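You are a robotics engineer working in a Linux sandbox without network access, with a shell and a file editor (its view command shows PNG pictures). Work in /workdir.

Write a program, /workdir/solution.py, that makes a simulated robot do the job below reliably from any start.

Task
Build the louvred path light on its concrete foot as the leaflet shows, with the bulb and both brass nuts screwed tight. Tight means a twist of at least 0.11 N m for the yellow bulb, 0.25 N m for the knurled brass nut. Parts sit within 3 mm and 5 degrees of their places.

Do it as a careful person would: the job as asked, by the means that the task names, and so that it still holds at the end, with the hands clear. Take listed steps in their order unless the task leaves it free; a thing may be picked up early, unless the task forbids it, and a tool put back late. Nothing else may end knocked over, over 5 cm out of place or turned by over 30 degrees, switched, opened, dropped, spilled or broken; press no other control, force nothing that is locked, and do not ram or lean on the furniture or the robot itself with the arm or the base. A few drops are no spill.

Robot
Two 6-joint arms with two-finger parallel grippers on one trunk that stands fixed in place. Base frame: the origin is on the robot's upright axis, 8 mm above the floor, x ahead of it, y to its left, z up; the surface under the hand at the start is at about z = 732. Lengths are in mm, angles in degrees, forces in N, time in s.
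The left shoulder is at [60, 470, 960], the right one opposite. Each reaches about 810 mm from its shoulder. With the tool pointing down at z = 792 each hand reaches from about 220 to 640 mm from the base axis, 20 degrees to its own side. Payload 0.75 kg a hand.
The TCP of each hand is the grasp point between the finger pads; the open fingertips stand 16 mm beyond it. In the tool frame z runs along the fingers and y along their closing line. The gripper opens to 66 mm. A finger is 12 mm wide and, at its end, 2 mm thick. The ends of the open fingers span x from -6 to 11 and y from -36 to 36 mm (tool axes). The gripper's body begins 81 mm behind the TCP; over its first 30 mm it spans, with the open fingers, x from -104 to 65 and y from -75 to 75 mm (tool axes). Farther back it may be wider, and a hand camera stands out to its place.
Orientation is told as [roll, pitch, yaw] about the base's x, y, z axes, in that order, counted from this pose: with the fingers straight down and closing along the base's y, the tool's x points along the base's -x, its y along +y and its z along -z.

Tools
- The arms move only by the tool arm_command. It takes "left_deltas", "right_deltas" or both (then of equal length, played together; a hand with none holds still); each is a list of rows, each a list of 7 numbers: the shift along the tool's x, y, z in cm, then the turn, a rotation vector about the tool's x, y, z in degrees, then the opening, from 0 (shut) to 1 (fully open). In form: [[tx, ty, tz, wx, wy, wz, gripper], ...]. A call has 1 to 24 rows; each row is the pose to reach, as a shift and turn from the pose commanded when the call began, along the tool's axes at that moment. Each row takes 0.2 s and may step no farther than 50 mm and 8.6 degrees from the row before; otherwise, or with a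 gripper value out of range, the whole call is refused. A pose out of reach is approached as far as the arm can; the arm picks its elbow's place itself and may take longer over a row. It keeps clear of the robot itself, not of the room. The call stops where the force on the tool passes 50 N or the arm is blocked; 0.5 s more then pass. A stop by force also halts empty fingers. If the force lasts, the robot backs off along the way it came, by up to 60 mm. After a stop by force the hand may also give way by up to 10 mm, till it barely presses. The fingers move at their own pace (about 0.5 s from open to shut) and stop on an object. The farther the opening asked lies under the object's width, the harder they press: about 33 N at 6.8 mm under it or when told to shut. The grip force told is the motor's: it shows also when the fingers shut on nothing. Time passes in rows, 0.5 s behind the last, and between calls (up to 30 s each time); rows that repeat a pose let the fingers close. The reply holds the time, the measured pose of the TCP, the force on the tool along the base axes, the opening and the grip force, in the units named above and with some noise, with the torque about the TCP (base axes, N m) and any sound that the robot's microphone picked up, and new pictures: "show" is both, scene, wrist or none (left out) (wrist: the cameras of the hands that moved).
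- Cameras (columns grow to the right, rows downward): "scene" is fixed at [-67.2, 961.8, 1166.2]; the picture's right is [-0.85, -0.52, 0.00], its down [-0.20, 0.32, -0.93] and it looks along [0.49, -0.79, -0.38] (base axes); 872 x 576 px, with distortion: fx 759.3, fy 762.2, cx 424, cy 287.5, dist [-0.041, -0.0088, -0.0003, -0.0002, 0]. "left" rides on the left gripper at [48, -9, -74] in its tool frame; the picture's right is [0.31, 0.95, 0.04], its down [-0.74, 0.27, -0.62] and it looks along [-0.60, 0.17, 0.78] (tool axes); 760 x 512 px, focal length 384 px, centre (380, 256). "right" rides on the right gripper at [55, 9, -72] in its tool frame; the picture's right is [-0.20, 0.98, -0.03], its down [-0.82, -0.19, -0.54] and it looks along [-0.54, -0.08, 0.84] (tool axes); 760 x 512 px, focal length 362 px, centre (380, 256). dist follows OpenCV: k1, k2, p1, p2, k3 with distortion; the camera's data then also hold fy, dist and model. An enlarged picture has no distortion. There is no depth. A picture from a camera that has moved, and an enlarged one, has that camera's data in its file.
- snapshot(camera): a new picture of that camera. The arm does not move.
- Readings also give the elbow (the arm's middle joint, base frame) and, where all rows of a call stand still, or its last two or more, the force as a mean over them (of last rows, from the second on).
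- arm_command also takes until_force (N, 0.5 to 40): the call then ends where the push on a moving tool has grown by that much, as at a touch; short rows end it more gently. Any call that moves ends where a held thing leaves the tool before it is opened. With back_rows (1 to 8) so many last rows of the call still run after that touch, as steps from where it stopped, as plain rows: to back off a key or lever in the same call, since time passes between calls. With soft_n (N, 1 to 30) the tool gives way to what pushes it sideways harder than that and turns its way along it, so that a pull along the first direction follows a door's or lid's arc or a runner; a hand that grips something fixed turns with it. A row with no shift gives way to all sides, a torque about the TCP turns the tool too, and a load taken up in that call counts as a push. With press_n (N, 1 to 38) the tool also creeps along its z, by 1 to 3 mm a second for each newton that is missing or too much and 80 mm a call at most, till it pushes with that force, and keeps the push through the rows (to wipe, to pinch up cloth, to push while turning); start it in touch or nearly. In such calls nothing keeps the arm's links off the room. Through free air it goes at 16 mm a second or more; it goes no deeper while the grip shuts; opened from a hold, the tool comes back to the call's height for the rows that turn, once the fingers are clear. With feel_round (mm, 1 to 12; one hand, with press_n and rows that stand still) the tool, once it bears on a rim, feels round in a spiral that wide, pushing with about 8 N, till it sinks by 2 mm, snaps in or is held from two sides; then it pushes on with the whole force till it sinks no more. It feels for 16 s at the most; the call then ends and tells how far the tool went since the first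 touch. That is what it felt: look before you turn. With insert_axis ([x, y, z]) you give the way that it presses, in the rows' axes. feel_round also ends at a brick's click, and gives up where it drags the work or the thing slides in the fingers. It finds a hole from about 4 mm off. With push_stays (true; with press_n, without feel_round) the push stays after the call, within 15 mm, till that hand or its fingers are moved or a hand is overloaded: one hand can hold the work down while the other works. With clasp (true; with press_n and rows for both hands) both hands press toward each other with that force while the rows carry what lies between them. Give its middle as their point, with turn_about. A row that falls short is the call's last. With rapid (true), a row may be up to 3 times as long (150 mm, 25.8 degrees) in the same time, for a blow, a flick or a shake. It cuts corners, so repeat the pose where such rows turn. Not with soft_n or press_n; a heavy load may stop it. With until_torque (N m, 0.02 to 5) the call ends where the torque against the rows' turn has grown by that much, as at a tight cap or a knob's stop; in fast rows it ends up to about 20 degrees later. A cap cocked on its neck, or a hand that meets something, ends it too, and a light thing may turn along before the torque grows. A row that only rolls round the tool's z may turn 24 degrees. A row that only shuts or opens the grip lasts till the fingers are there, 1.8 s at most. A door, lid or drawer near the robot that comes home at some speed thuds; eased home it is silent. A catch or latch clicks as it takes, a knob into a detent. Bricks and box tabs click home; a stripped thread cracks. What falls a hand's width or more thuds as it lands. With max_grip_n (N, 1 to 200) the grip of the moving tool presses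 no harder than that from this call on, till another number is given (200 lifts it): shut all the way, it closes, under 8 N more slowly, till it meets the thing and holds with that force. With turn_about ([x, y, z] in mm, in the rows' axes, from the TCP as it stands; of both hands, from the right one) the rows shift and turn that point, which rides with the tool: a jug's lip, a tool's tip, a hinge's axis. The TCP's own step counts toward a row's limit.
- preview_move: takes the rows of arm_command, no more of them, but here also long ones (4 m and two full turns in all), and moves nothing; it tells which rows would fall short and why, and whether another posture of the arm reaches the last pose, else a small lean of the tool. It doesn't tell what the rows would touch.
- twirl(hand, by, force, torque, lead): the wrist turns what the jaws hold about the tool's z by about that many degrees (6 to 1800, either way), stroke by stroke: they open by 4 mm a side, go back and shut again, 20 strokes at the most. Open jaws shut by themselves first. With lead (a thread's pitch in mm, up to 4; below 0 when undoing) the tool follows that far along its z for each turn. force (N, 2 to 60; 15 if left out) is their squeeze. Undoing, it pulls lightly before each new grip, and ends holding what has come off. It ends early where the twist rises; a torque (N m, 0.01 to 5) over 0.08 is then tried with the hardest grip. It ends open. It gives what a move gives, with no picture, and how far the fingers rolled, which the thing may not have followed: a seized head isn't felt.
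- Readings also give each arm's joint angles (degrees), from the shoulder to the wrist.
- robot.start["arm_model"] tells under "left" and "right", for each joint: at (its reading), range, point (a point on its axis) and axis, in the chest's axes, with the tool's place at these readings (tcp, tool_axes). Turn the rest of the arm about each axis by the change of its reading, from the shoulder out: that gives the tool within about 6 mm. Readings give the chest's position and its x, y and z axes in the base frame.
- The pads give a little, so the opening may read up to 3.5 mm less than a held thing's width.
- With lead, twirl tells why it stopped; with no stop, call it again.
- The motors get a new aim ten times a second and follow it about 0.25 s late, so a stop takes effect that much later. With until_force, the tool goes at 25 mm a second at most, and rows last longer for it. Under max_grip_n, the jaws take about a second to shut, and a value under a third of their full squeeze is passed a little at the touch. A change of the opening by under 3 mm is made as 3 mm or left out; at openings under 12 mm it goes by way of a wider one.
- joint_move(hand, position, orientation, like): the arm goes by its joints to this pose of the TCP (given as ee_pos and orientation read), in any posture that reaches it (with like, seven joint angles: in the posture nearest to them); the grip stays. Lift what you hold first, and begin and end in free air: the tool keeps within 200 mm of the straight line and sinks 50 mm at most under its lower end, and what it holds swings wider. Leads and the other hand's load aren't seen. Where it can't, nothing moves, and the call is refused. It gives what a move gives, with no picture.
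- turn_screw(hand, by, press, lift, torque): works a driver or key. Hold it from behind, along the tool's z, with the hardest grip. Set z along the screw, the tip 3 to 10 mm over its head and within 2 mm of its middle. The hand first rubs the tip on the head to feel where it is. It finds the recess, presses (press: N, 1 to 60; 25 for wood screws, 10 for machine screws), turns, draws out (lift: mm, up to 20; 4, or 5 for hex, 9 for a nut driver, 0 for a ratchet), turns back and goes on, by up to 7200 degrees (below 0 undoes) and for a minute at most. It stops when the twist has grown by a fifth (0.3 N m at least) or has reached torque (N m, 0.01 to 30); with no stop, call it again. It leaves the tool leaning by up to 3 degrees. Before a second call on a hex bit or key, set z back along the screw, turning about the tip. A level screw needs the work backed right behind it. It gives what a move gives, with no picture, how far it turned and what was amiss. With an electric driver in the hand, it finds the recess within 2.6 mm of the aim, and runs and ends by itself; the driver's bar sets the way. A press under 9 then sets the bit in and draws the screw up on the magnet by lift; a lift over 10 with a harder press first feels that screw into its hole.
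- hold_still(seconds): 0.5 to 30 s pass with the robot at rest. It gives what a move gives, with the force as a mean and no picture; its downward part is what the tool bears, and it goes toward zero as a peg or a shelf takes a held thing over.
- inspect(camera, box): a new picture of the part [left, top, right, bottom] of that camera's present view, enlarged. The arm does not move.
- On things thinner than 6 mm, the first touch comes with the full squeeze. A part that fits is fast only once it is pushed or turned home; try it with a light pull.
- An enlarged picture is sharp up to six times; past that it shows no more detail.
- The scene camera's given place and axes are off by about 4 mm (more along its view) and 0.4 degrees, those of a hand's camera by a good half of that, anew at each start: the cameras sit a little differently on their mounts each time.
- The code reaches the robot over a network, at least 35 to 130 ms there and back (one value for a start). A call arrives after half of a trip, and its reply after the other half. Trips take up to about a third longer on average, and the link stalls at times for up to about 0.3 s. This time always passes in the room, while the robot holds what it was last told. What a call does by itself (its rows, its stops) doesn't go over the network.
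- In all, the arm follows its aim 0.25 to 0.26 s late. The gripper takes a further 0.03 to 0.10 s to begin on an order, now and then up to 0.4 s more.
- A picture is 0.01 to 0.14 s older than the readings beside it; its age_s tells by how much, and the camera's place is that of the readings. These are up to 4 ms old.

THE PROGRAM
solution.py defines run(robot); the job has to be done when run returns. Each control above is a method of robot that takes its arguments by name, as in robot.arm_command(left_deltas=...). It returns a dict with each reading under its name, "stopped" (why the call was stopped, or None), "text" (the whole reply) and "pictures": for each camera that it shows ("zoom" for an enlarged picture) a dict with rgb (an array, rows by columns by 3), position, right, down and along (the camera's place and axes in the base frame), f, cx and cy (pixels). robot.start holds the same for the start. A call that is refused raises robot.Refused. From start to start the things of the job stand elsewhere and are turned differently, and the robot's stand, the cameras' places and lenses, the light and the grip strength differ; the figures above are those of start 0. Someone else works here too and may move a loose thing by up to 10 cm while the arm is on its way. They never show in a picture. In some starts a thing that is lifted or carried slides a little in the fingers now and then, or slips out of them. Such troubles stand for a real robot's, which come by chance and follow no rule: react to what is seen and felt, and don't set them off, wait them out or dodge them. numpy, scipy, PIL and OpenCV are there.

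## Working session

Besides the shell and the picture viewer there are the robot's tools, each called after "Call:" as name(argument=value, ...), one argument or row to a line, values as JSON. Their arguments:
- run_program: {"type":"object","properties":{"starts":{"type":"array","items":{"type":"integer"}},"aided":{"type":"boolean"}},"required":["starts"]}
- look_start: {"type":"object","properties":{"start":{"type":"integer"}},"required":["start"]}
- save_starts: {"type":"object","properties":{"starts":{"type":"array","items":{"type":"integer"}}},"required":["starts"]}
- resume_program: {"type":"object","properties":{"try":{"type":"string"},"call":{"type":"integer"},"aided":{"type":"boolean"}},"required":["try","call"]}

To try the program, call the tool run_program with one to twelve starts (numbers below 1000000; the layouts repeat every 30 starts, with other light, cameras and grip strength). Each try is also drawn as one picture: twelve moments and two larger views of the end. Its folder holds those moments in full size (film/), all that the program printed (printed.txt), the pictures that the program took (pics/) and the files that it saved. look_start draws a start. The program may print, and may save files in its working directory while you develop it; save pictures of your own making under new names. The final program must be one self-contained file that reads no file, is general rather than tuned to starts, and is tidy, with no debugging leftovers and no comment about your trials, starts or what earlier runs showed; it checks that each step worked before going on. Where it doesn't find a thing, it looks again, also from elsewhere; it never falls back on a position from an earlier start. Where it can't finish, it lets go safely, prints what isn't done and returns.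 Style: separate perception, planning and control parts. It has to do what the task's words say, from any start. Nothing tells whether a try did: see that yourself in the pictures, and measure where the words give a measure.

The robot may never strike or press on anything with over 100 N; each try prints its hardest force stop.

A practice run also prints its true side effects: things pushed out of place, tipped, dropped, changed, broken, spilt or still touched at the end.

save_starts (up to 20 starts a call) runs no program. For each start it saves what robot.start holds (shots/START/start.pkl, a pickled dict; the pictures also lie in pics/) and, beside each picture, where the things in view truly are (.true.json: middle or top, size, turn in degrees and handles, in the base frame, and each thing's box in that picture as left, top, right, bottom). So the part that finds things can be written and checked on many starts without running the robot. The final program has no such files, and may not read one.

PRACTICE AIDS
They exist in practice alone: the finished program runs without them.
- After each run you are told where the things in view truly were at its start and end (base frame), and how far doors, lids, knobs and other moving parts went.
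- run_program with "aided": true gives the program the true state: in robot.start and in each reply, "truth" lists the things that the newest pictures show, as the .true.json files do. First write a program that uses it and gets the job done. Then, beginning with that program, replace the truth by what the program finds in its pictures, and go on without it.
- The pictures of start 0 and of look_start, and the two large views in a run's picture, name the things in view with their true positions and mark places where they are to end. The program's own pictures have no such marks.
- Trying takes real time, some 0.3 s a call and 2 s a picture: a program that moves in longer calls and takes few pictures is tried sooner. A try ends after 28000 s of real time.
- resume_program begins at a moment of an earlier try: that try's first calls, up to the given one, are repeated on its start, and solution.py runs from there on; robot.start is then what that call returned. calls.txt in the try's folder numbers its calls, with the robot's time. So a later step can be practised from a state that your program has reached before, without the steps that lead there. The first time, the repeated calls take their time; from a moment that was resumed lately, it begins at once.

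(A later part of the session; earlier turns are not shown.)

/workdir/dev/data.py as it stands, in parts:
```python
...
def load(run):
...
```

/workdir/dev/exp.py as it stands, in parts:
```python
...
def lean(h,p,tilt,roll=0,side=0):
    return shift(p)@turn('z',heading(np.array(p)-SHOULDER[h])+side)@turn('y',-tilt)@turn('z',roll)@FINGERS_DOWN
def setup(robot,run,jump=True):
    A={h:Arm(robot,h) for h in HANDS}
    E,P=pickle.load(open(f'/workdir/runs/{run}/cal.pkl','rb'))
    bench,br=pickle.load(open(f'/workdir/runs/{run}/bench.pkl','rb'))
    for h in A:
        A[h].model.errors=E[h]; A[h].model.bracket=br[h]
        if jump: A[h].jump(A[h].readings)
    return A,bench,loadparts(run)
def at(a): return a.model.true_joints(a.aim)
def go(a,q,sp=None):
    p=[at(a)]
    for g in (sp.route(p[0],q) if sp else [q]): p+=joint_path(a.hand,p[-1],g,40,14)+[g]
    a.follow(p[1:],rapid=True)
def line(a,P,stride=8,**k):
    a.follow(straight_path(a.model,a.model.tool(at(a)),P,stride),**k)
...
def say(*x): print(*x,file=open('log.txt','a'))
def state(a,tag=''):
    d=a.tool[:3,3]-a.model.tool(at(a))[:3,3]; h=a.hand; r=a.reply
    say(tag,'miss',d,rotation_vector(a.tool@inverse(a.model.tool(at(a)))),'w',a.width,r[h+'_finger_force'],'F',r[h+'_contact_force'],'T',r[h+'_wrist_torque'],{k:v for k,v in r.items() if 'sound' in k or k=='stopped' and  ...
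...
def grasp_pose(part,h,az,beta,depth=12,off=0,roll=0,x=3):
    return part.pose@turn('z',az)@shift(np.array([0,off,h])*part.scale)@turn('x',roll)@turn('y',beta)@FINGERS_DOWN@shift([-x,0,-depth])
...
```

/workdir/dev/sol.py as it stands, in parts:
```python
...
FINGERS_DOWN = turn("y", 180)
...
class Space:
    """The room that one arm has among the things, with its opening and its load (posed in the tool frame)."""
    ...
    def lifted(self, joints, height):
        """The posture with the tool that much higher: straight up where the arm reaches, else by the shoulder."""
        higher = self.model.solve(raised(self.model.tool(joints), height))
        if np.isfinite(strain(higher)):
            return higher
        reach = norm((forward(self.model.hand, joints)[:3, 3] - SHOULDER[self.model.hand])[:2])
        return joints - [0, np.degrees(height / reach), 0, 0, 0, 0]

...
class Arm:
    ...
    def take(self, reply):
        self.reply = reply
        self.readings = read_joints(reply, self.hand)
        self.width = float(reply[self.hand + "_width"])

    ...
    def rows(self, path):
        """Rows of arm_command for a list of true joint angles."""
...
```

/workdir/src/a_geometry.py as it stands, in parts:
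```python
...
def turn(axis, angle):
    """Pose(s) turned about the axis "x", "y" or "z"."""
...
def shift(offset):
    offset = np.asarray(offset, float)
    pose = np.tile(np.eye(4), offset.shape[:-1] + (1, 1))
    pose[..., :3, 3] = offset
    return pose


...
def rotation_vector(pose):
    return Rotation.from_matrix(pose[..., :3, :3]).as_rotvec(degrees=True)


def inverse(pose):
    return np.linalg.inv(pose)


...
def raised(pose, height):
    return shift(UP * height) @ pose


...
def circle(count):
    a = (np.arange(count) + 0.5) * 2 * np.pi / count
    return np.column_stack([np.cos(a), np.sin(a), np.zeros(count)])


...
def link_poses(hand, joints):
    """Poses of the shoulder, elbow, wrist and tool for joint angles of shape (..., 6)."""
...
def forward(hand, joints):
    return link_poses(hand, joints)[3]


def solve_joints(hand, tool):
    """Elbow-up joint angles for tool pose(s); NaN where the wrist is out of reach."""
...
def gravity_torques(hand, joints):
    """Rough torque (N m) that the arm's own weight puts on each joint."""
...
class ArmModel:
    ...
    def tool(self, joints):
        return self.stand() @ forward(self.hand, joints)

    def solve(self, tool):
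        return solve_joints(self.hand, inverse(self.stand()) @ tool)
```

View /workdir/runs/010_start0/film.png

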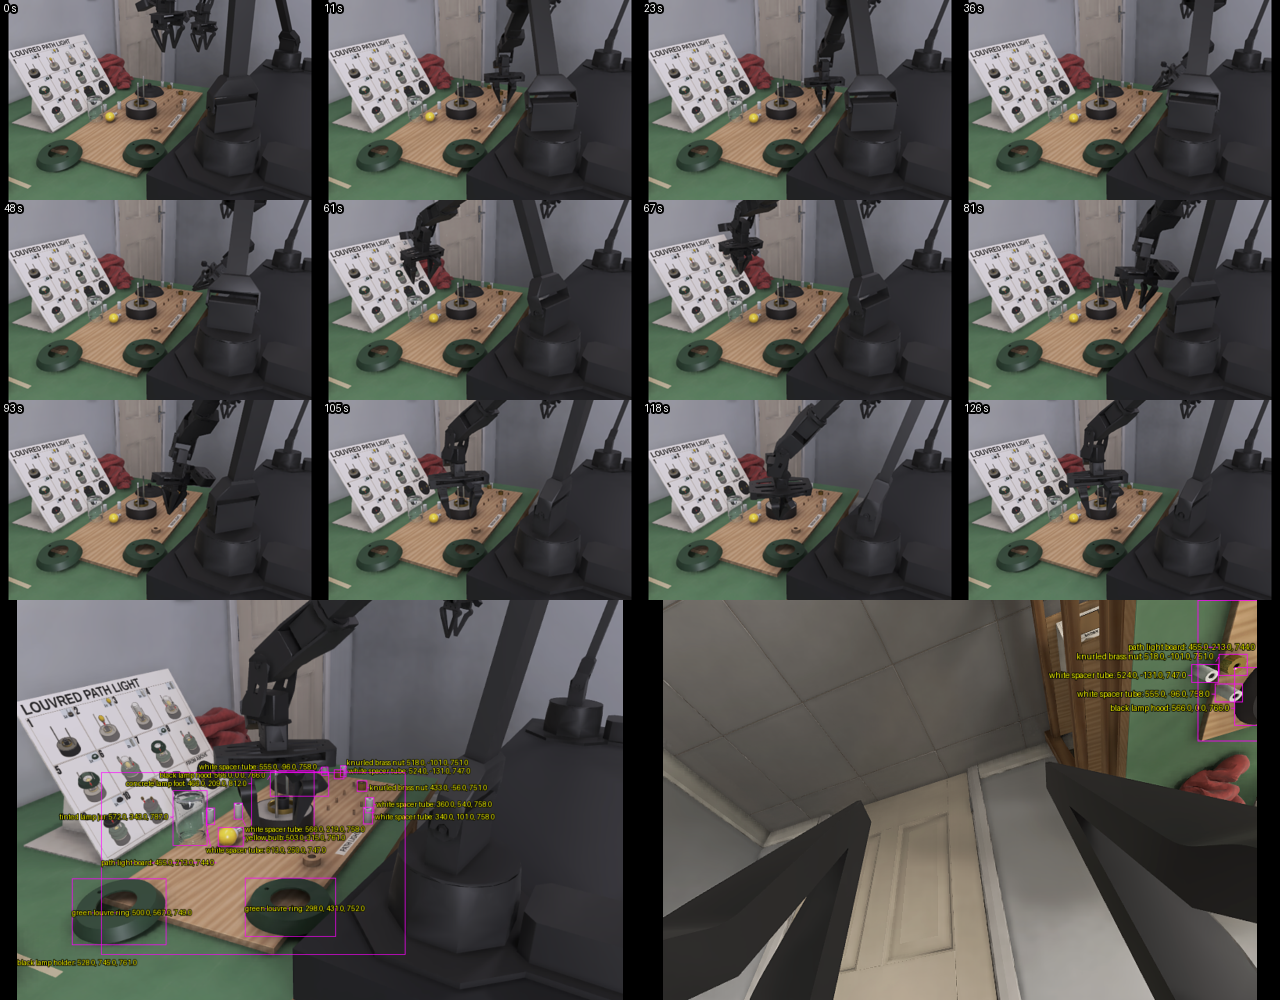

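```bash
cd /workdir && cat > solution.py <<'E'
import sys; sys.path.insert(0,'/workdir/dev')
from exp import *
import copy
def prev(a,q):
    b=copy.copy(a); rows=b.rows(list(np.linspace(at(a),q,9)[1:])); return a.robot.preview_move(**{a.hand+'_deltas':rows})
def run(robot):
    A,bench,parts=setup(robot,'008_start0'); a=L=A['left']; R=A['right']; ims=[]
    go(R,np.array([0,-10,100,0,80,0.]))
    p=parts[10]; a.opening=29; sp=Space(a.model,bench,parts,a.opening)
    G=grasp_pose(p,19,200,45); q=a.model.solve(G@shift([0,0,-45])); up=sp.lifted(q,120)
    go(a,up,sp); state(a)
    t=time.time(); r=prev(a,q); say(time.time()-t,r)
    line(a,a.model.tool(q),15); state(a); say({k:v for k,v in a.reply.items() if k not in('truth','pictures')})
    say([P[:3,3] for P in link_poses('left',a.readings)])
E
```

```text
(no output)
```

Call:
run_program(
  starts=[0],
  aided=true,
)

```text
start 0: the program ran to its end; ended at 11 s after 6 calls; force stops 0; side effects: none; picture: runs/011_start0/film.png
truly, at the start (base frame, mm): concrete lamp foot middle [466.0, 209.0, 812.0], turned -68.0 degrees; tinted lamp jar middle [572.0, 343.0, 787.0], turned 89.0 degrees; white spacer tube middle [524.0, -131.0, 747.0], turned -49.0 degrees; white spacer tube middle [566.0, 219.0, 758.0], turned -27.0 degrees; green louvre ring middle [298.0, 431.0, 752.0], turned -2.0 degrees; white spacer tube middle [341.0, 102.0, 758.0], turned -134.0 degrees; white spacer tube middle [360.0, 54.0, 758.0], turned 115.0 degrees; green louvre ring middle [500.0, 567.0, 749.0], turned -6.0 degrees; white spacer tube middle [613.0, 250.0, 747.0], turned 73.0 degrees; white spacer tube middle [555.0, -96.0, 758.0], turned 148.0 degrees; black lamp hood middle [566.0, 0.0, 766.0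], turned -92.0 degrees; yellow bulb middle [522.0, 313.0, 761.0], turned -98.0 degrees; knurled brass nut middle [518.0, -101.0, 751.0], turned -166.0 degrees; knurled brass nut middle [433.0, -56.0, 751.0], turned 138.0 degrees; path light board middle [455.0, 213.0, 744.0], turned -82.0 degrees
truly, at the end (base frame, mm): concrete lamp foot middle [466.0, 209.0, 812.0], turned -68.0 degrees; tinted lamp jar middle [572.0, 343.0, 787.0], turned 89.0 degrees; white spacer tube middle [524.0, -131.0, 747.0], turned -49.0 degrees; white spacer tube middle [566.0, 219.0, 758.0], turned -27.0 degrees; green louvre ring middle [298.0, 431.0, 752.0], turned -2.0 degrees; white spacer tube middle [341.0, 102.0, 758.0], turned -134.0 degrees; white spacer tube middle [360.0, 54.0, 758.0], turned 115.0 degrees; green louvre ring middle [500.0, 567.0, 749.0], turned -6.0 degrees; white spacer tube middle [613.0, 250.0, 747.0], turned 73.0 degrees; white spacer tube middle [555.0, -96.0, 758.0], turned 148.0 degrees; black lamp hood middle [566.0, 0.0, 766.0], turned -92.0 degrees; yellow bulb middle [522.0, 313.0, 761.0], turned -98.0 degrees; knurled brass nut middle [518.0, -101.0, 751.0], turned -166.0 degrees; knurled brass nut middle [433.0, -56.0, 751.0], turned 138.0 degrees; path light board middle [455.0, 213.0, 744.0], turned -82.0 degrees
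```

```bash
cd /workdir && cat > dev/lg <<'E'
#!/bin/bash
# shows the newest run's log
d=${1:-$(ls -d /workdir/runs/* | tail -1)}; sed 's/{}//; s/np.float64//g; s/np.int64//g' $d/log.txt | awk '{gsub(/ +/," ");gsub(/\[ /,"[");gsub(/ \]/,"]")}1'
E
chmod +x dev/lg; dev/lg
```

```text
 miss [-0.12 0.51 1.18] [0. 0.21 0.11] w 29.0 0.1 F [-1.6, 10.9, -0.2] T [0.12, 0.02, 0.17] 
0.1388242244720459 {'stopped': None, 'text': "left hand would fall short: row 6, 7, 8 (row 6: the arm would meet the robot's body; short by 9.0 mm and 0.0 degrees; no clear posture reaches the last pose from here; it does with the tool turned by [19.0, 7.0, 22.0] degrees about the base axes)", 'left hand would fall short': "row 6, 7, 8 (row 6: the arm would meet the robot's body; short by 9.0 mm and 0.0 degrees; no clear posture reaches the last pose from here; it does with the tool turned by [19.0, 7.0, 22.0] degrees about the base axes)", 'truth': [{'name': 'concrete lamp foot', 'centre': [466.0, 209.0, 812.0], 'size': [117.0, 117.0, 137.0], 'yaw': -68.0, 'tilt': 0, 'foot_top_z': [744.0, 881.0]}, {'name': 'tinted lamp jar', 'centre': [572.0, 343.0, 787.0], 'size': [54.0, 53.0, 86.0], 'yaw': 89.0, 'tilt': 0, 'foot_top_z': [744.0, 830.0]}, {'name': 'white spacer tube', 'centre': [524.0, -131.0, 747.0], 'size': [15.0, 15.0, 28.0], 'yaw': -49.0, 'tilt': 0, 'foot_top_z': [733.0, 761.0]}, {'name': 'white spacer tube', 'centre': [566.0, 219.0, 758.0], 'size': [15.0, 15.0, 28.0], 'yaw': -27.0, 'tilt': 0, 'foot_top_z': [744.0, 772.0]}, {'name': 'green louvre ring', 'centre': [298.0, 431.0, 752.0], 'size': [129.0, 129.0, 17.0], 'yaw': -2.0, 'tilt': 0, 'foot_top_z': [744.0, 761.0]}, {'name': 'white spacer tube', 'centre': [341.0, 102.0, 758.0], 'size': [15.0, 15.0, 28.0], 'yaw': -134.0, 'tilt': 0, 'foot_top_z':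 [744.0, 772.0]}, {'name': 'white spacer tube', 'centre': [360.0, 54.0, 758.0], 'size': [15.0, 15.0, 28.0], 'yaw': 115.0, 'tilt': 0, 'foot_top_z': [744.0, 772.0]}, {'name': 'green louvre ring', 'centre': [500.0, 567.0, 749.0], 'size': [129.0, 129.0, 17.0], 'yaw': -6.0, 'tilt': 7, 'foot_top_z': [732.0, 766.0]}, {'name': 'white spacer tube', 'centre': [613.0, 250.0, 747.0], 'size': [15.0, 15.0, 28.0], 'yaw': 73.0, 'tilt': 0, 'foot_top_z': [733.0, 761.0]}, {'name': 'white spacer tube', 'centre': [555.0, -96.0, 758.0], 'size': [15.0, 15.0, 28.0], 'yaw': 148.0, 'tilt': 0, 'foot_top_z': [744.0, 772.0]}, {'name': 'black lamp hood', 'centre': [566.0, 0.0, 766.0], 'size': [135.0, 135.0, 45.0], 'yaw': -92.0, 'tilt': 0, 'foot_top_z': [744.0, 789.0]}, {'name': 'yellow bulb', 'centre': [522.0, 313.0, 761.0], 'size': [34.0, 34.0, 54.0], 'yaw': -98.0, 'tilt': 90, 'foot_top_z': [744.0, 777.0]}, {'name': 'knurled brass nut', 'centre': [518.0, -101.0, 751.0], 'size': [22.0, 20.0, 15.0], 'yaw': -166.0, 'tilt': 0, 'foot_top_z': [744.0, 759.0]}, {'name': 'knurled brass nut', 'centre': [433.0, -56.0, 751.0], 'size': [22.0, 20.0, 15.0], 'yaw': 138.0, 'tilt': 0, 'foot_top_z': [744.0, 759.0]}, {'name': 'path light board', 'centre': [455.0, 213.0, 744.0], 'size': [655.0, 290.0, 23.0], 'yaw': -82.0, 'tilt': 0, 'foot_top_z': [732.0, 756.0]}], 'pictures': }
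 miss [0.24 0.07 40.76] [-0.27 0.16 0.23] w 29.0 0.1 F [0.9, -2.2, 3.4] T [0.16, 0.0, 0.19] 
{'stopped': None, 'text': "clock: 10.6\nleft_ee_pos: [311.8, 95.6, 845.1]\nleft_orientation: [-1.7, 45.8, -159.4]\nleft_contact_force: [0.9, -2.2, 3.4]\nleft_wrist_torque: [0.16, 0.0, 0.19]\nleft_width: 29.0\nleft_finger_force: 0.1\nleft_joint angles: [74.4, 33.8, 0.0, 96.0, -50.1, 68.1, -57.0]\nleft_elbow: [118.2, 261.8, 1176.0]\nleft hand out of reach, approached as far as the arm can: row 6 (row 6: the arm would meet the robot's body; short by 7.0 mm and 0.0 degrees)\nright_ee_pos: [389.9, -464.9, 1066.0]\nright_orientation: [1.9, -6.8, 5.1]\nright_contact_force: [10.1, 1.0, 4.6]\nright_wrist_torque: [-0.03, 0.11, -0.01]\nright_width: 66.0\nright_finger_force: 0.0\nright_joint angles: [-0.7, -9.9, 0.0, 100.2, 2.6, 83.2, -6.1]\nright_elbow: [66.9, -470.0, 1266.2]\nleft joints allow a turn about the tool's z of: [110.0, -230.0]\nchest position: [0.0, 0.1, 960.0]\nchest axes: [[1.0, 0.0, 0.0], [0.0, 1.0, 0.0], [0.0, 0.0, 1.0]]", 'clock': 10.6, 'left_ee_pos': [311.8, 95.6, 845.1], 'left_orientation': [-1.7, 45.8, -159.4], 'left_contact_force': [0.9, -2.2, 3.4], 'left_wrist_torque': [0.16, 0.0, 0.19], 'left_width': 29.0, 'left_finger_force': 0.1, 'left_joint angles': [74.4, 33.8, 0.0, 96.0, -50.1, 68.1, -57.0], 'left_elbow': [118.2, 261.8, 1176.0], 'left hand out of reach, approached as far as the arm can': "row 6 (row 6: the arm would meet the robot's body; short by 7.0 mm and 0.0 degrees)", 'right_ee_pos': [389.9, -464.9, 1066.0], 'right_orientation': [1.9, -6.8, 5.1], 'right_contact_force': [10.1, 1.0, 4.6], 'right_wrist_torque': [-0.03, 0.11, -0.01], 'right_width': 66.0, 'right_finger_force': 0.0, 'right_joint angles': [-0.7, -9.9, 0.0, 100.2, 2.6, 83.2, -6.1], 'right_elbow': [66.9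, -470.0, 1266.2], "left joints allow a turn about the tool's z of": [110.0, -230.0], 'chest position': [0.0, 0.1, 960.0], 'chest axes': [[1.0, 0.0, 0.0], [0.0, 1.0, 0.0], [0.0, 0.0, 1.0]]}
[array([60., 470., 960.]), array([117.99, 261.6 , 1176.22]), array([179.82, 39.41, 984.36]), array([311.81, 95.5 , 845.11])]
```

```bash
cd /workdir && cat > solution.py <<'E'
import sys; sys.path.insert(0,'/workdir/dev')
from exp import *
import copy,re
def rows(a,Q):
    s=inverse(a.command); out=[]
    for q in Q:
        st=s@forward(a.hand,q); out.append([*(st[:3,3]/10).tolist(),*rotation_vector(st).tolist(),1.0])
    return out
def run(robot):
    A,bench,parts=setup(robot,'008_start0'); a=L=A['left']; R=A['right']; ims=[]
    go(R,np.array([0,-10,100,0,80,0.]))
    # body map
    for tilt,yaw,roll in ((45,0,0),(45,-45,0),(0,0,0),(0,0,-90),(0,0,-170)):
        for z in (765,850,950):
            o=[]
            for y in (-100,0,80,160,240,320,470):
                X=np.r_[400,400,np.linspace(400,85,22)]; Z=np.r_[1000,[z]*23]
                P=shift(np.c_[X,X*0+y,Z])@turn('z',yaw)@turn('y',-tilt)@turn('z',roll)@FINGERS_DOWN; Q=solve_joints('left',P); ok=np.isfinite(Q).all(1)
                if ok.sum()<3: o.append('-'); continue
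                r=robot.preview_move(left_deltas=rows(a,Q[ok])); m=re.search(r'\(row (\d+): ([^;]*)',r['text'])
                if m: i=int(m[1])-1; o.append(f"{X[ok][i]:.0f}{'B' if 'body' in m[2] else '?'+m[2][-12:]}w{link_poses('left',Q[ok][i])[2][:3,3].round().astype(int)}")
                else: o.append('free')
            say(tilt,yaw,roll,z,*o)
    D=[]
    def raw(Q,tag):
        a.take(robot.arm_command(left_deltas=rows(a,Q))); a.command=forward('left',Q[-1]); D.append((tag,Q[-1],a.readings,a.reply['left_contact_force'],a.reply['left_wrist_torque']))
    P=lean('left',[450,200,960],10); go(a,solve_joints('left',P))
    for dither in (0,.4):
        for sgn,zs in ((-1,-np.arange(0,45,1.5)),(1,-np.arange(45,0,-1.5))):
            for z in zs:
                q=solve_joints('left',raised(P,z)); raw([q+[0,sgn*dither,0,0,0,0],q],(dither,sgn))
            for i in range(4): raw([q],(dither,0))
    for d in np.r_[np.arange(0,.8,.04),np.arange(.8,0,-.04)]:
        g=q+np.array([1,0,0,1,1,1])*d; raw([g+[0,.4,0,0,0,0],g],(9,0))
    pickle.dump(D,open('D.pkl','wb'))
E
```

```text
(no output)
```

Call:
run_program(
  starts=[0],
  aided=true,
)

```text
start 0: the program ran to its end; ended at 202 s after 285 calls; force stops 0; side effects: none; picture: runs/012_start0/film.png
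truly, at the start (base frame, mm): concrete lamp foot middle [466.0, 209.0, 812.0], turned -68.0 degrees; tinted lamp jar middle [572.0, 343.0, 787.0], turned 89.0 degrees; white spacer tube middle [524.0, -131.0, 747.0], turned -49.0 degrees; white spacer tube middle [566.0, 219.0, 758.0], turned -27.0 degrees; green louvre ring middle [298.0, 431.0, 752.0], turned -2.0 degrees; white spacer tube middle [341.0, 102.0, 758.0], turned -134.0 degrees; white spacer tube middle [360.0, 54.0, 758.0], turned 115.0 degrees; green louvre ring middle [500.0, 567.0, 749.0], turned -6.0 degrees; white spacer tube middle [613.0, 250.0, 747.0], turned 73.0 degrees; white spacer tube middle [555.0, -96.0, 758.0], turned 148.0 degrees; black lamp hood middle [566.0, 0.0, 766.0], turned -92.0 degrees; yellow bulb middle [522.0, 313.0, 761.0], turned -98.0 degrees; knurled brass nut middle [518.0, -101.0, 751.0], turned -166.0 degrees; knurled brass nut middle [433.0, -56.0, 751.0], turned 138.0 degrees; path light board middle [455.0, 213.0, 744.0], turned -82.0 degrees
truly, at the end (base frame, mm): concrete lamp foot middle [466.0, 209.0, 812.0], turned -68.0 degrees; tinted lamp jar middle [572.0, 343.0, 787.0], turned 89.0 degrees; white spacer tube middle [524.0, -131.0, 747.0], turned -49.0 degrees; white spacer tube middle [566.0, 219.0, 758.0], turned -27.0 degrees; green louvre ring middle [298.0, 431.0, 752.0], turned -2.0 degrees; white spacer tube middle [341.0, 102.0, 758.0], turned -134.0 degrees; white spacer tube middle [360.0, 54.0, 758.0], turned 115.0 degrees; green louvre ring middle [500.0, 567.0, 749.0], turned -6.0 degrees; white spacer tube middle [613.0, 250.0, 747.0], turned 73.0 degrees; white spacer tube middle [555.0, -96.0, 758.0], turned 148.0 degrees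; black lamp hood middle [566.0, 0.0, 766.0], turned -92.0 degrees; yellow bulb middle [522.0, 313.0, 761.0], turned -98.0 degrees; knurled brass nut middle [518.0, -101.0, 751.0], turned -166.0 degrees; knurled brass nut middle [433.0, -56.0, 751.0], turned 138.0 degrees; path light board middle [455.0, 213.0, 744.0], turned -82.0 degrees; path light leaflet middle [770.0, 292.0, 865.0], turned -80.0 degrees
```

```bash
cd /workdir && dev/lg; cat > dev/plot.py <<'E'
import numpy as np, cv2
def plot(series,name='m.png',w=1300,h=150):
    ims=[]
    for title,Y in series:
        Y=np.atleast_2d(Y); im=np.full((h,w,3),255,np.uint8); lo,hi=np.nanmin(Y),np.nanmax(Y)+1e-9
        for y,c in zip(Y,[(200,0,0),(0,0,220),(0,150,0),(0,150,200),(150,0,150),(0,0,0)]):
            p=np.c_[np.linspace(10,w-10,len(y)),h-8-(y-lo)/(hi-lo)*(h-24)].astype(np.int32); cv2.polylines(im,[p],False,c,1)
            if len(y)<400:
                for u in p: cv2.circle(im,tuple(map(int,u)),2,c,-1)
        cv2.putText(im,f'{title} {lo:.3f}..{hi:.3f}',(5,12),0,.45,(0,0,0)); im[-1]=0; ims.append(im)
    cv2.imwrite('/workdir/dev/'+name,np.vstack(ims))
E
cd dev; python3 -c "
from data import *; from plot import plot
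D=pickle.load(open('../runs/012_start0/D.pkl','rb')); C=np.array([d[1] for d in D]); R=np.array([d[2] for d in D])
plot([(f'j{j} read-cmd',(R-C)[:,j]) for j in range(6)]+[('cmd',(C-C[0]).T[[1,2,4]])])
print(C[0],gravity_torques('left',C[0]))
"
```

```text
45 0 0 765 385?he shoulder)w[244 -100 906] 265Bw[124 0 906] 280Bw[139 80 906] 295Bw[154 160 906] 295Bw[154 240 906] 310?he shoulder)w[169 320 906] 310Bw[169 470 906]
45 0 0 850 160Bw[19 -100 991] 160Bw[19 0 991] 160Bw[19 80 991] 160Bw[19 160 991] 160Bw[19 240 991] 190Bw[49 320 991] 265Bw[124 470 991]
45 0 0 950 free free free free free free 205Bw[64 470 1091]
45 -45 0 765 280Bw[180 0 906] 280Bw[180 100 906] 280Bw[180 180 906] 400?this posturew[300 260 906] 325?he shoulder)w[225 340 906] 340?he shoulder)w[240 420 906] 310?he shoulder)w[210 570 906]
45 -45 0 850 190Bw[90 0 991] 190Bw[90 100 991] 190Bw[90 180 991] 400?this posturew[300 260 991] 280?he shoulder)w[180 340 991] 205?this posturew[105 420 991] 250Bw[150 570 991]
45 -45 0 950 free free free free free 100Bw[0 420 1091] 205Bw[105 570 1091]
0 0 0 765 265?he shoulder)w[265 -100 965] 220Bw[220 0 965] 220Bw[220 80 965] 220Bw[220 160 965] 220Bw[220 240 965] 220Bw[220 320 965] 220Bw[220 470 965]
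0 0 0 850 175Bw[175 -100 1050] 175Bw[175 0 1050] 175Bw[175 80 1050] 175Bw[175 160 1050] 175Bw[175 240 1050] 175Bw[175 320 1050] 175Bw[175 470 1050]
0 0 0 950 free free free free free free 115Bw[115 470 1150]
0 0 -90 765 265?he shoulder)w[265 -100 965] 235Bw[235 0 965] 235Bw[235 80 965] 235Bw[235 160 965] 235Bw[235 240 965] 235Bw[235 320 965] 235Bw[235 470 965]
0 0 -90 850 205Bw[205 -100 1050] 205Bw[205 0 1050] 205Bw[205 80 1050] 205Bw[205 160 1050] 205Bw[205 240 1050] 205Bw[205 320 1050] 220Bw[220 470 1050]
0 0 -90 950 free free free free free free 145Bw[145 470 1150]
0 0 -170 765 265?he shoulder)w[265 -100 965] 205Bw[205 0 965] 205Bw[205 80 965] 205Bw[205 160 965] 205Bw[205 240 965] 205Bw[205 320 965] 265Bw[265 470 965]
0 0 -170 850 175Bw[175 -100 1050] 175Bw[175 0 1050] 175Bw[175 80 1050] 175Bw[175 160 1050] 175Bw[175 240 1050] 175Bw[175 320 1050] 205Bw[205 470 1050]
0 0 -170 950 free free free free free free 115Bw[115 470 1150]
[34.7  17.73 85.91 -0.   66.36  0.  ] [-0.    7.33  4.14  0.    0.23 -0.  ]
```

View /workdir/dev/m.png

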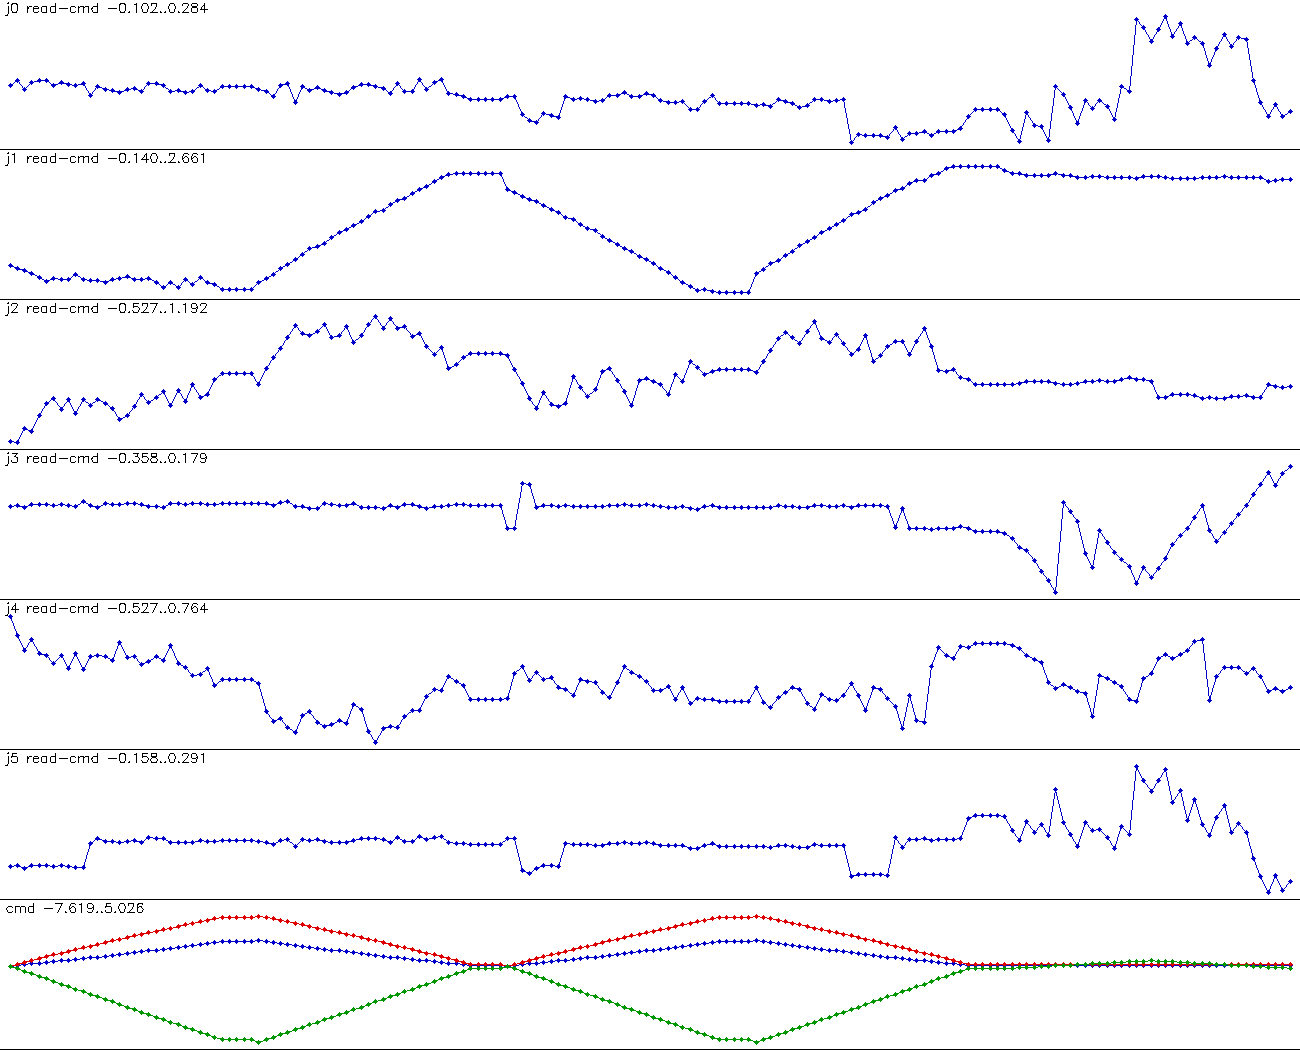

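```bash
cd /workdir && cat > solution.py <<'E'
import sys; sys.path.insert(0,'/workdir/dev')
from exp import *
def rows(a,Q):
    s=inverse(a.command); out=[]
    for q in Q:
        st=s@forward(a.hand,q); out.append([*(st[:3,3]/10).tolist(),*rotation_vector(st).tolist(),1.0])
    return out
def run(robot):
    A,bench,parts=setup(robot,'008_start0'); a=L=A['left']; R=A['right']; ims=[]
    go(R,np.array([0,-10,100,0,80,0.]))
    D=[]
    def raw(q,tag):
        if tag[0]: a.take(robot.arm_command(left_deltas=rows(a,[q+[0,0,0,0,0,4],q])))
        else:
            pose=forward('left',q); angles = Rotation.from_matrix((pose @ FINGERS_DOWN)[:3, :3]).as_euler("xyz", degrees=True)
            a.take(robot.joint_move(hand='left',position=pose[:3,3].tolist(),orientation=angles.tolist(),like=np.insert(q,2,0).tolist()))
        a.command=forward('left',q); D.append((tag,q,a.readings,a.reply['left_contact_force'],a.reply['left_wrist_torque'],a.reply['clock']))
    P=lean('left',[450,200,960],10); go(a,solve_joints('left',P))
    for dither in (0,1):
        t=time.time()
        for sgn,zs in ((-1,-np.arange(0,60,2)),(1,-np.arange(60,0,-2))):
            for z in zs:
                q=solve_joints('left',raised(P,z)); raw(q,(dither,sgn))
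            for i in range(3): raw(q,(dither,0))
        for d in np.r_[np.arange(0,.8,.05),np.arange(.8,0,-.05)]:
            g=q+np.array([1,0,0,1,1,1])*d; raw(g,(dither,0))
        say(time.time()-t,a.reply['clock'])
    pickle.dump(D,open('D.pkl','wb'))
E
```

```text
(no output)
```

Call:
run_program(
  starts=[0],
  aided=true,
)

```text
start 0: the program ran to its end; ended at 194 s after 200 calls; force stops 0; side effects: none; picture: runs/013_start0/film.png
truly, at the start (base frame, mm): concrete lamp foot middle [466.0, 209.0, 812.0], turned -68.0 degrees; tinted lamp jar middle [572.0, 343.0, 787.0], turned 89.0 degrees; white spacer tube middle [524.0, -131.0, 747.0], turned -49.0 degrees; white spacer tube middle [566.0, 219.0, 758.0], turned -27.0 degrees; green louvre ring middle [298.0, 431.0, 752.0], turned -2.0 degrees; white spacer tube middle [341.0, 102.0, 758.0], turned -134.0 degrees; white spacer tube middle [360.0, 54.0, 758.0], turned 115.0 degrees; green louvre ring middle [500.0, 567.0, 749.0], turned -6.0 degrees; white spacer tube middle [613.0, 250.0, 747.0], turned 73.0 degrees; white spacer tube middle [555.0, -96.0, 758.0], turned 148.0 degrees; black lamp hood middle [566.0, 0.0, 766.0], turned -92.0 degrees; yellow bulb middle [522.0, 313.0, 761.0], turned -98.0 degrees; knurled brass nut middle [518.0, -101.0, 751.0], turned -166.0 degrees; knurled brass nut middle [433.0, -56.0, 751.0], turned 138.0 degrees; path light board middle [455.0, 213.0, 744.0], turned -82.0 degrees
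truly, at the end (base frame, mm): concrete lamp foot middle [466.0, 209.0, 812.0], turned -68.0 degrees; tinted lamp jar middle [572.0, 343.0, 787.0], turned 89.0 degrees; white spacer tube middle [524.0, -131.0, 747.0], turned -49.0 degrees; white spacer tube middle [566.0, 219.0, 758.0], turned -27.0 degrees; green louvre ring middle [298.0, 431.0, 752.0], turned -2.0 degrees; white spacer tube middle [341.0, 102.0, 758.0], turned -134.0 degrees; white spacer tube middle [360.0, 54.0, 758.0], turned 115.0 degrees; green louvre ring middle [500.0, 567.0, 749.0], turned -6.0 degrees; white spacer tube middle [613.0, 250.0, 747.0], turned 73.0 degrees; white spacer tube middle [555.0, -96.0, 758.0], turned 148.0 degrees; black lamp hood middle [566.0, 0.0, 766.0], turned -92.0 degrees; yellow bulb middle [522.0, 313.0, 761.0], turned -98.0 degrees; knurled brass nut middle [518.0, -101.0, 751.0], turned -166.0 degrees; knurled brass nut middle [433.0, -56.0, 751.0], turned 138.0 degrees; path light board middle [455.0, 213.0, 744.0], turned -82.0 degrees; path light leaflet middle [770.0, 292.0, 865.0], turned -80.0 degrees
```

```bash
cd /workdir && dev/lg; cd dev; python3 -c "
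from data import *; from plot import plot
D=pickle.load(open('../runs/013_start0/D.pkl','rb')); C=np.array([d[1] for d in D]); R=np.array([d[2] for d in D])
plot([(f'j{j} read-cmd',(R-C)[:,j]) for j in range(6)],h=130)
"
```

```text
46.03446674346924 90.3
57.72699689865112 194.2
```

View /workdir/dev/m.png

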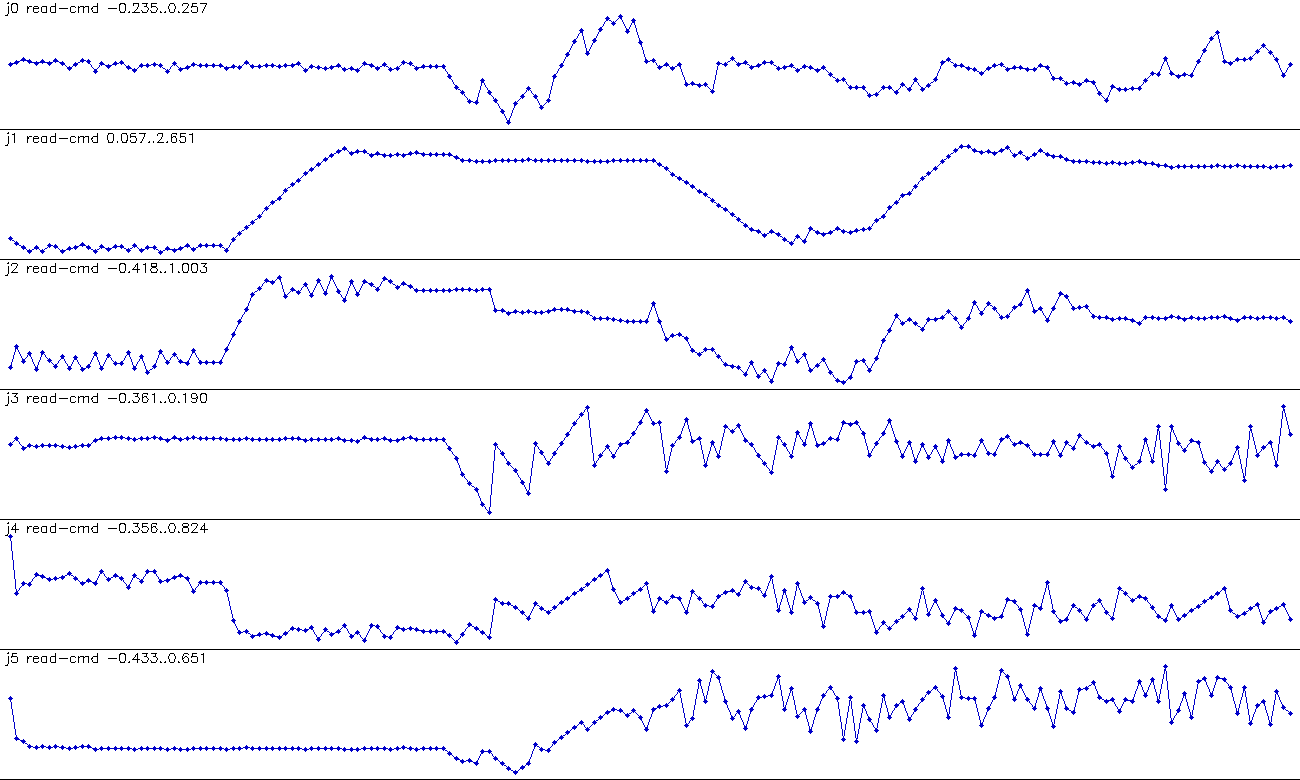

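```bash
cd /workdir/dev; cat > t.py <<'E'
from data import *; from plot import plot
D=pickle.load(open('../runs/012_start0/D.pkl','rb'))[:70]+pickle.load(open('../runs/013_start0/D.pkl','rb'))[:140]; C=np.array([d[1] for d in D]); R=np.array([d[2] for d in D])
def jac(q):
    P=forward('left',q+np.vstack([np.zeros(6),.01*np.eye(6)])); return np.hstack([(P[1:,:3,3]-P[0,:3,3])/1000/np.radians(.01),rotation_vector(P[1:]@inverse(P[0]))/.01])
T=np.array([jac(d[2])@np.r_[d[3],d[4]] for d in D]); G=np.array([gravity_torques('left',r) for r in R])
S=[]
for j in range(6):
    e=(R-C)[:,j]; k=np.polyfit(e,T[:,j],1); print(j,k,np.corrcoef(e,T[:,j])[0,1],T[:,j].std())
    S.append((f'j{j} read-cmd (blue), torque (red)',[e,(T[:,j]-T[:,j].mean())/T[:,j].std()*e.std()+e.mean()]))
plot(S,h=160)
E
python3 t.py
```

```text
0 [0.85 0.01] 0.2287471035278932 0.2559863883288227
1 [ 1.8  -1.89] 0.9079155234278874 1.897203845536803
2 [ 3.53 -1.11] 0.8308783639829898 1.9001160688046586
3 [0.43 0.03] 0.277157899429688 0.1039568293329786
4 [-1.1  -0.01] -0.45987311710559364 0.6339197477504684
5 [0.04 0.01] 0.34162208149412815 0.02434085287139808
```

View /workdir/dev/m.png

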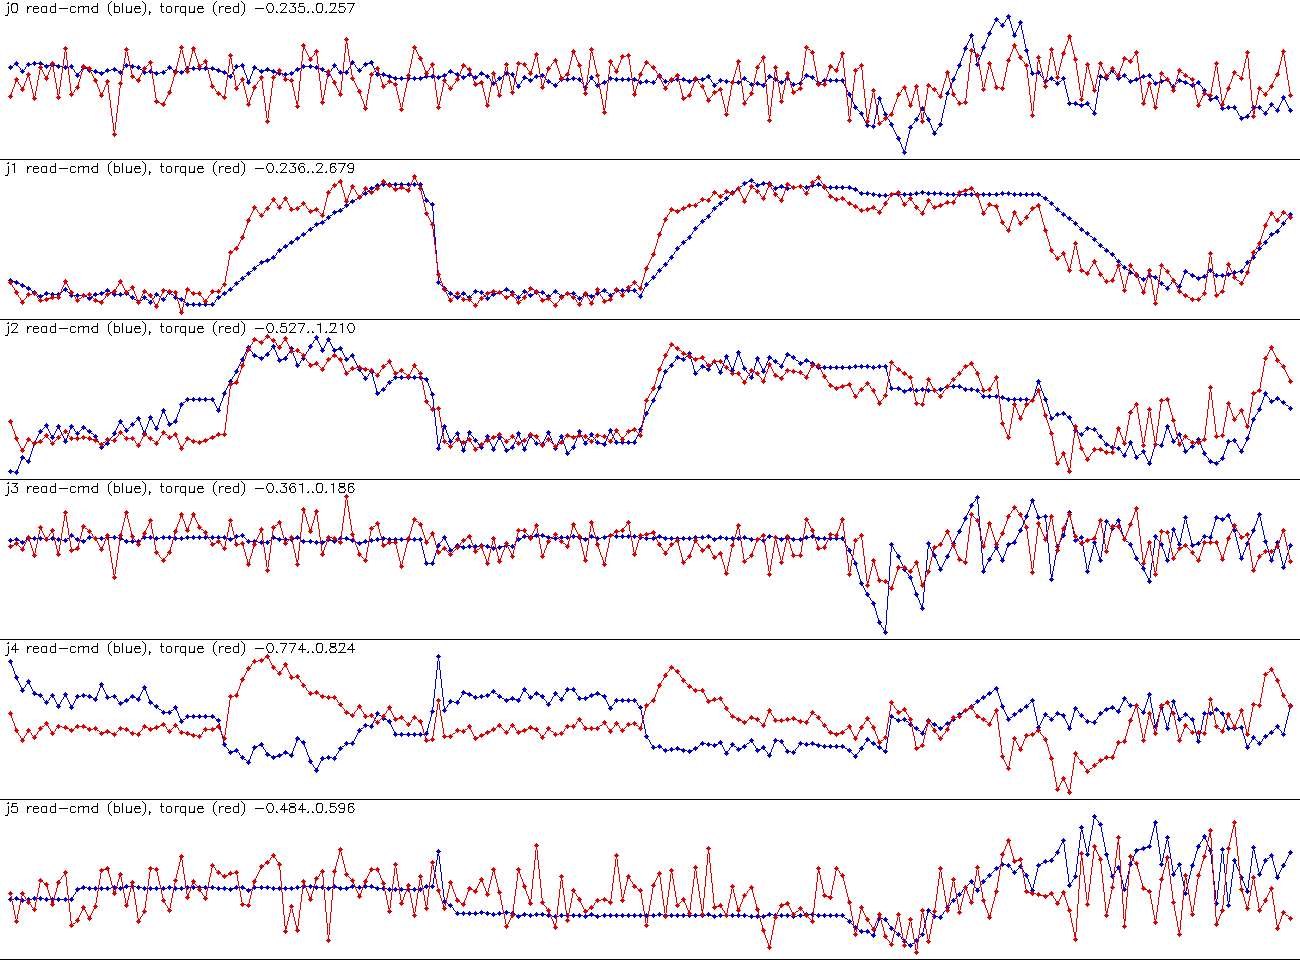

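```bash
cd /workdir/dev; cat > t.py <<'E'
from data import *; from plot import plot
D=pickle.load(open('../runs/012_start0/D.pkl','rb'))[:136]+pickle.load(open('../runs/013_start0/D.pkl','rb'))[:140]; C=np.array([d[1] for d in D]); R=np.array([d[2] for d in D])
e=(forward('left',R)-forward('left',C))[:,:3,3]@turn('z',-C[0,0])[:3,:3]; w=rotation_vector(forward('left',R)@inverse(forward('left',C)))@turn('z',-C[0,0])[:3,:3]
plot([(n,e[:,i]) for i,n in enumerate(('radial','tang','z'))]+[('pitch',w[:,1])],h=200)
E
python3 t.py
```

```text
(no output)
```

View /workdir/dev/m.png

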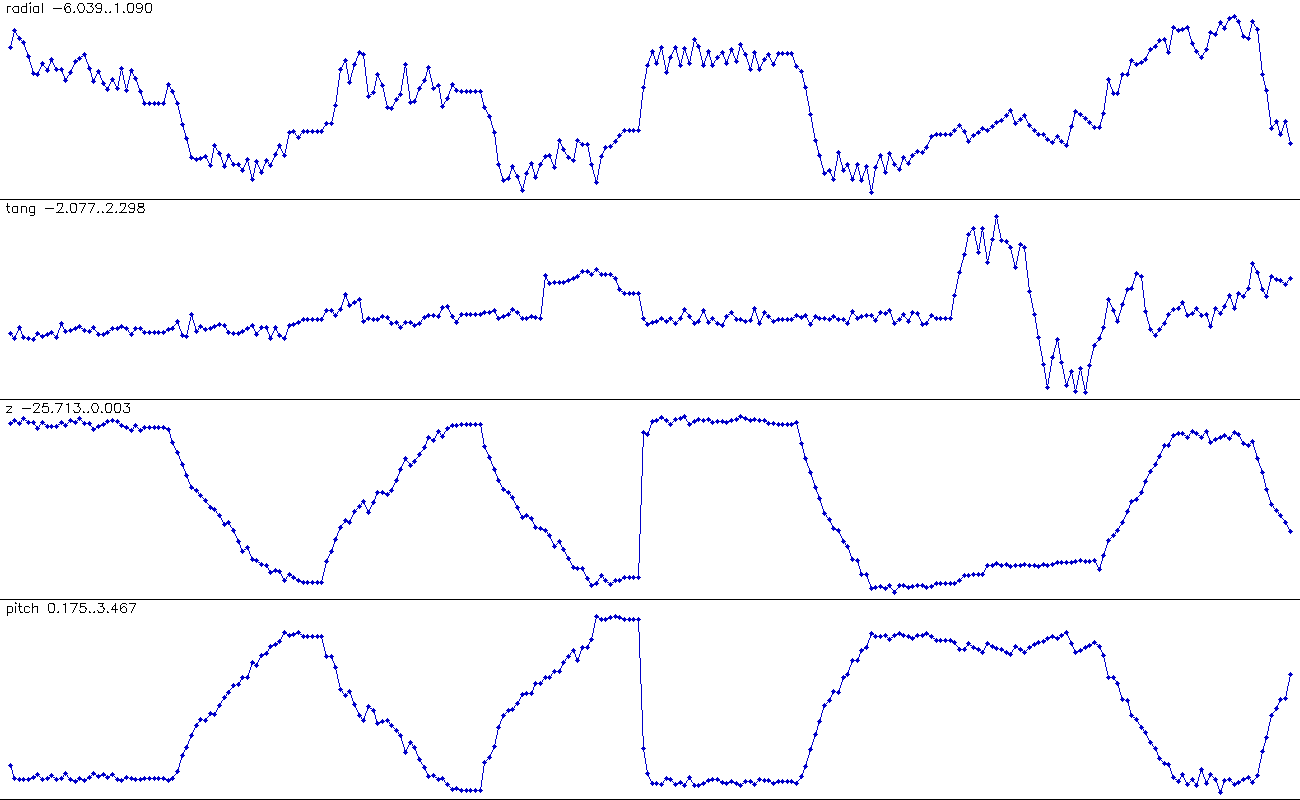

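```bash
cd /workdir/dev; cat ../runs/007_start2/solution.py | cut -c1-220 | head -40
```

```text
import sys; sys.path.insert(0,'/workdir/dev')
from lib import *
L=[(52, 28, 66, 9, 106, 49), (-5, 31, 54, -14, 116, -101), (-6, -18, 125, -25, 54, -113), (27, -23, 127, -28, 65, -90), (-2, 5, 97, 15, 54, -134), (30, 13, 95, 27, 59, -95), (3, 3, 109, -25, 48, -45), (8, -5, 116, -15, 9
R=[(52, 8, 102, 24, 50, 26), (24, -7, 122, 33, 51, -56), (7, -22, 131, 23, 57, -76), (8, -24, 126, 11, 75, -82), (50, -24, 135, -24, 56, -2), (68, 37, 51, -14, 108, -19), (41, 38, 48, 6, 69, -74), (48, 35, 52, -12, 74, -
Q={'left':[L[i] for i in (12,11,7,8,6,1,2,3,4,5,0,9,10)],'right':[R[i] for i in (12,0,5,6,7,8,4,1,2,3,9,10,11)]}
def run(robot):
    log=[]
    A={h:Arm(robot,h) for h in ['left','right']}
    for h,a in A.items(): a.jm(*fk(h,np.array(Q[h][0],float)))
    for k in range(13):
        n=1
        while True:
            P={h:[fk(h,np.array(Q[h][max(k-1,0)])*(1-t)+np.array(Q[h][k])*t) for t in np.linspace(0,1,n+1)] for h in A}
            if all(np.linalg.norm(a[0]-b[0])<55 and Rot.from_matrix(a[1]@b[1].T).magnitude()<np.radians(18) for h in A for a,b in zip(P[h],P[h][1:])): break
            n+=1
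        r=robot.arm_command(**{h+'_deltas':np.array(A[h].rows(P[h][1:]+P[h][-1:]*3)).tolist() for h in A},rapid=True,show='wrist' if k not in (3,8) else 'both')
        if r['stopped']: print(k,r['stopped'])
        for h,a in A.items():
            a.p,a.R=P[h][-1]
            log.append(dict(h=h,tag=k,q=qfine(r,h),qc=np.array(Q[h][k]),r={k:v for k,v in r.items() if k not in('pictures','text')},pic=r['pictures'][h]))
            if np.abs(log[-1]['q']-log[-1]['qc']).max()>4: print(k,h,'off')
    pickle.dump((robot.start,log),open('log.pkl','wb'))
```

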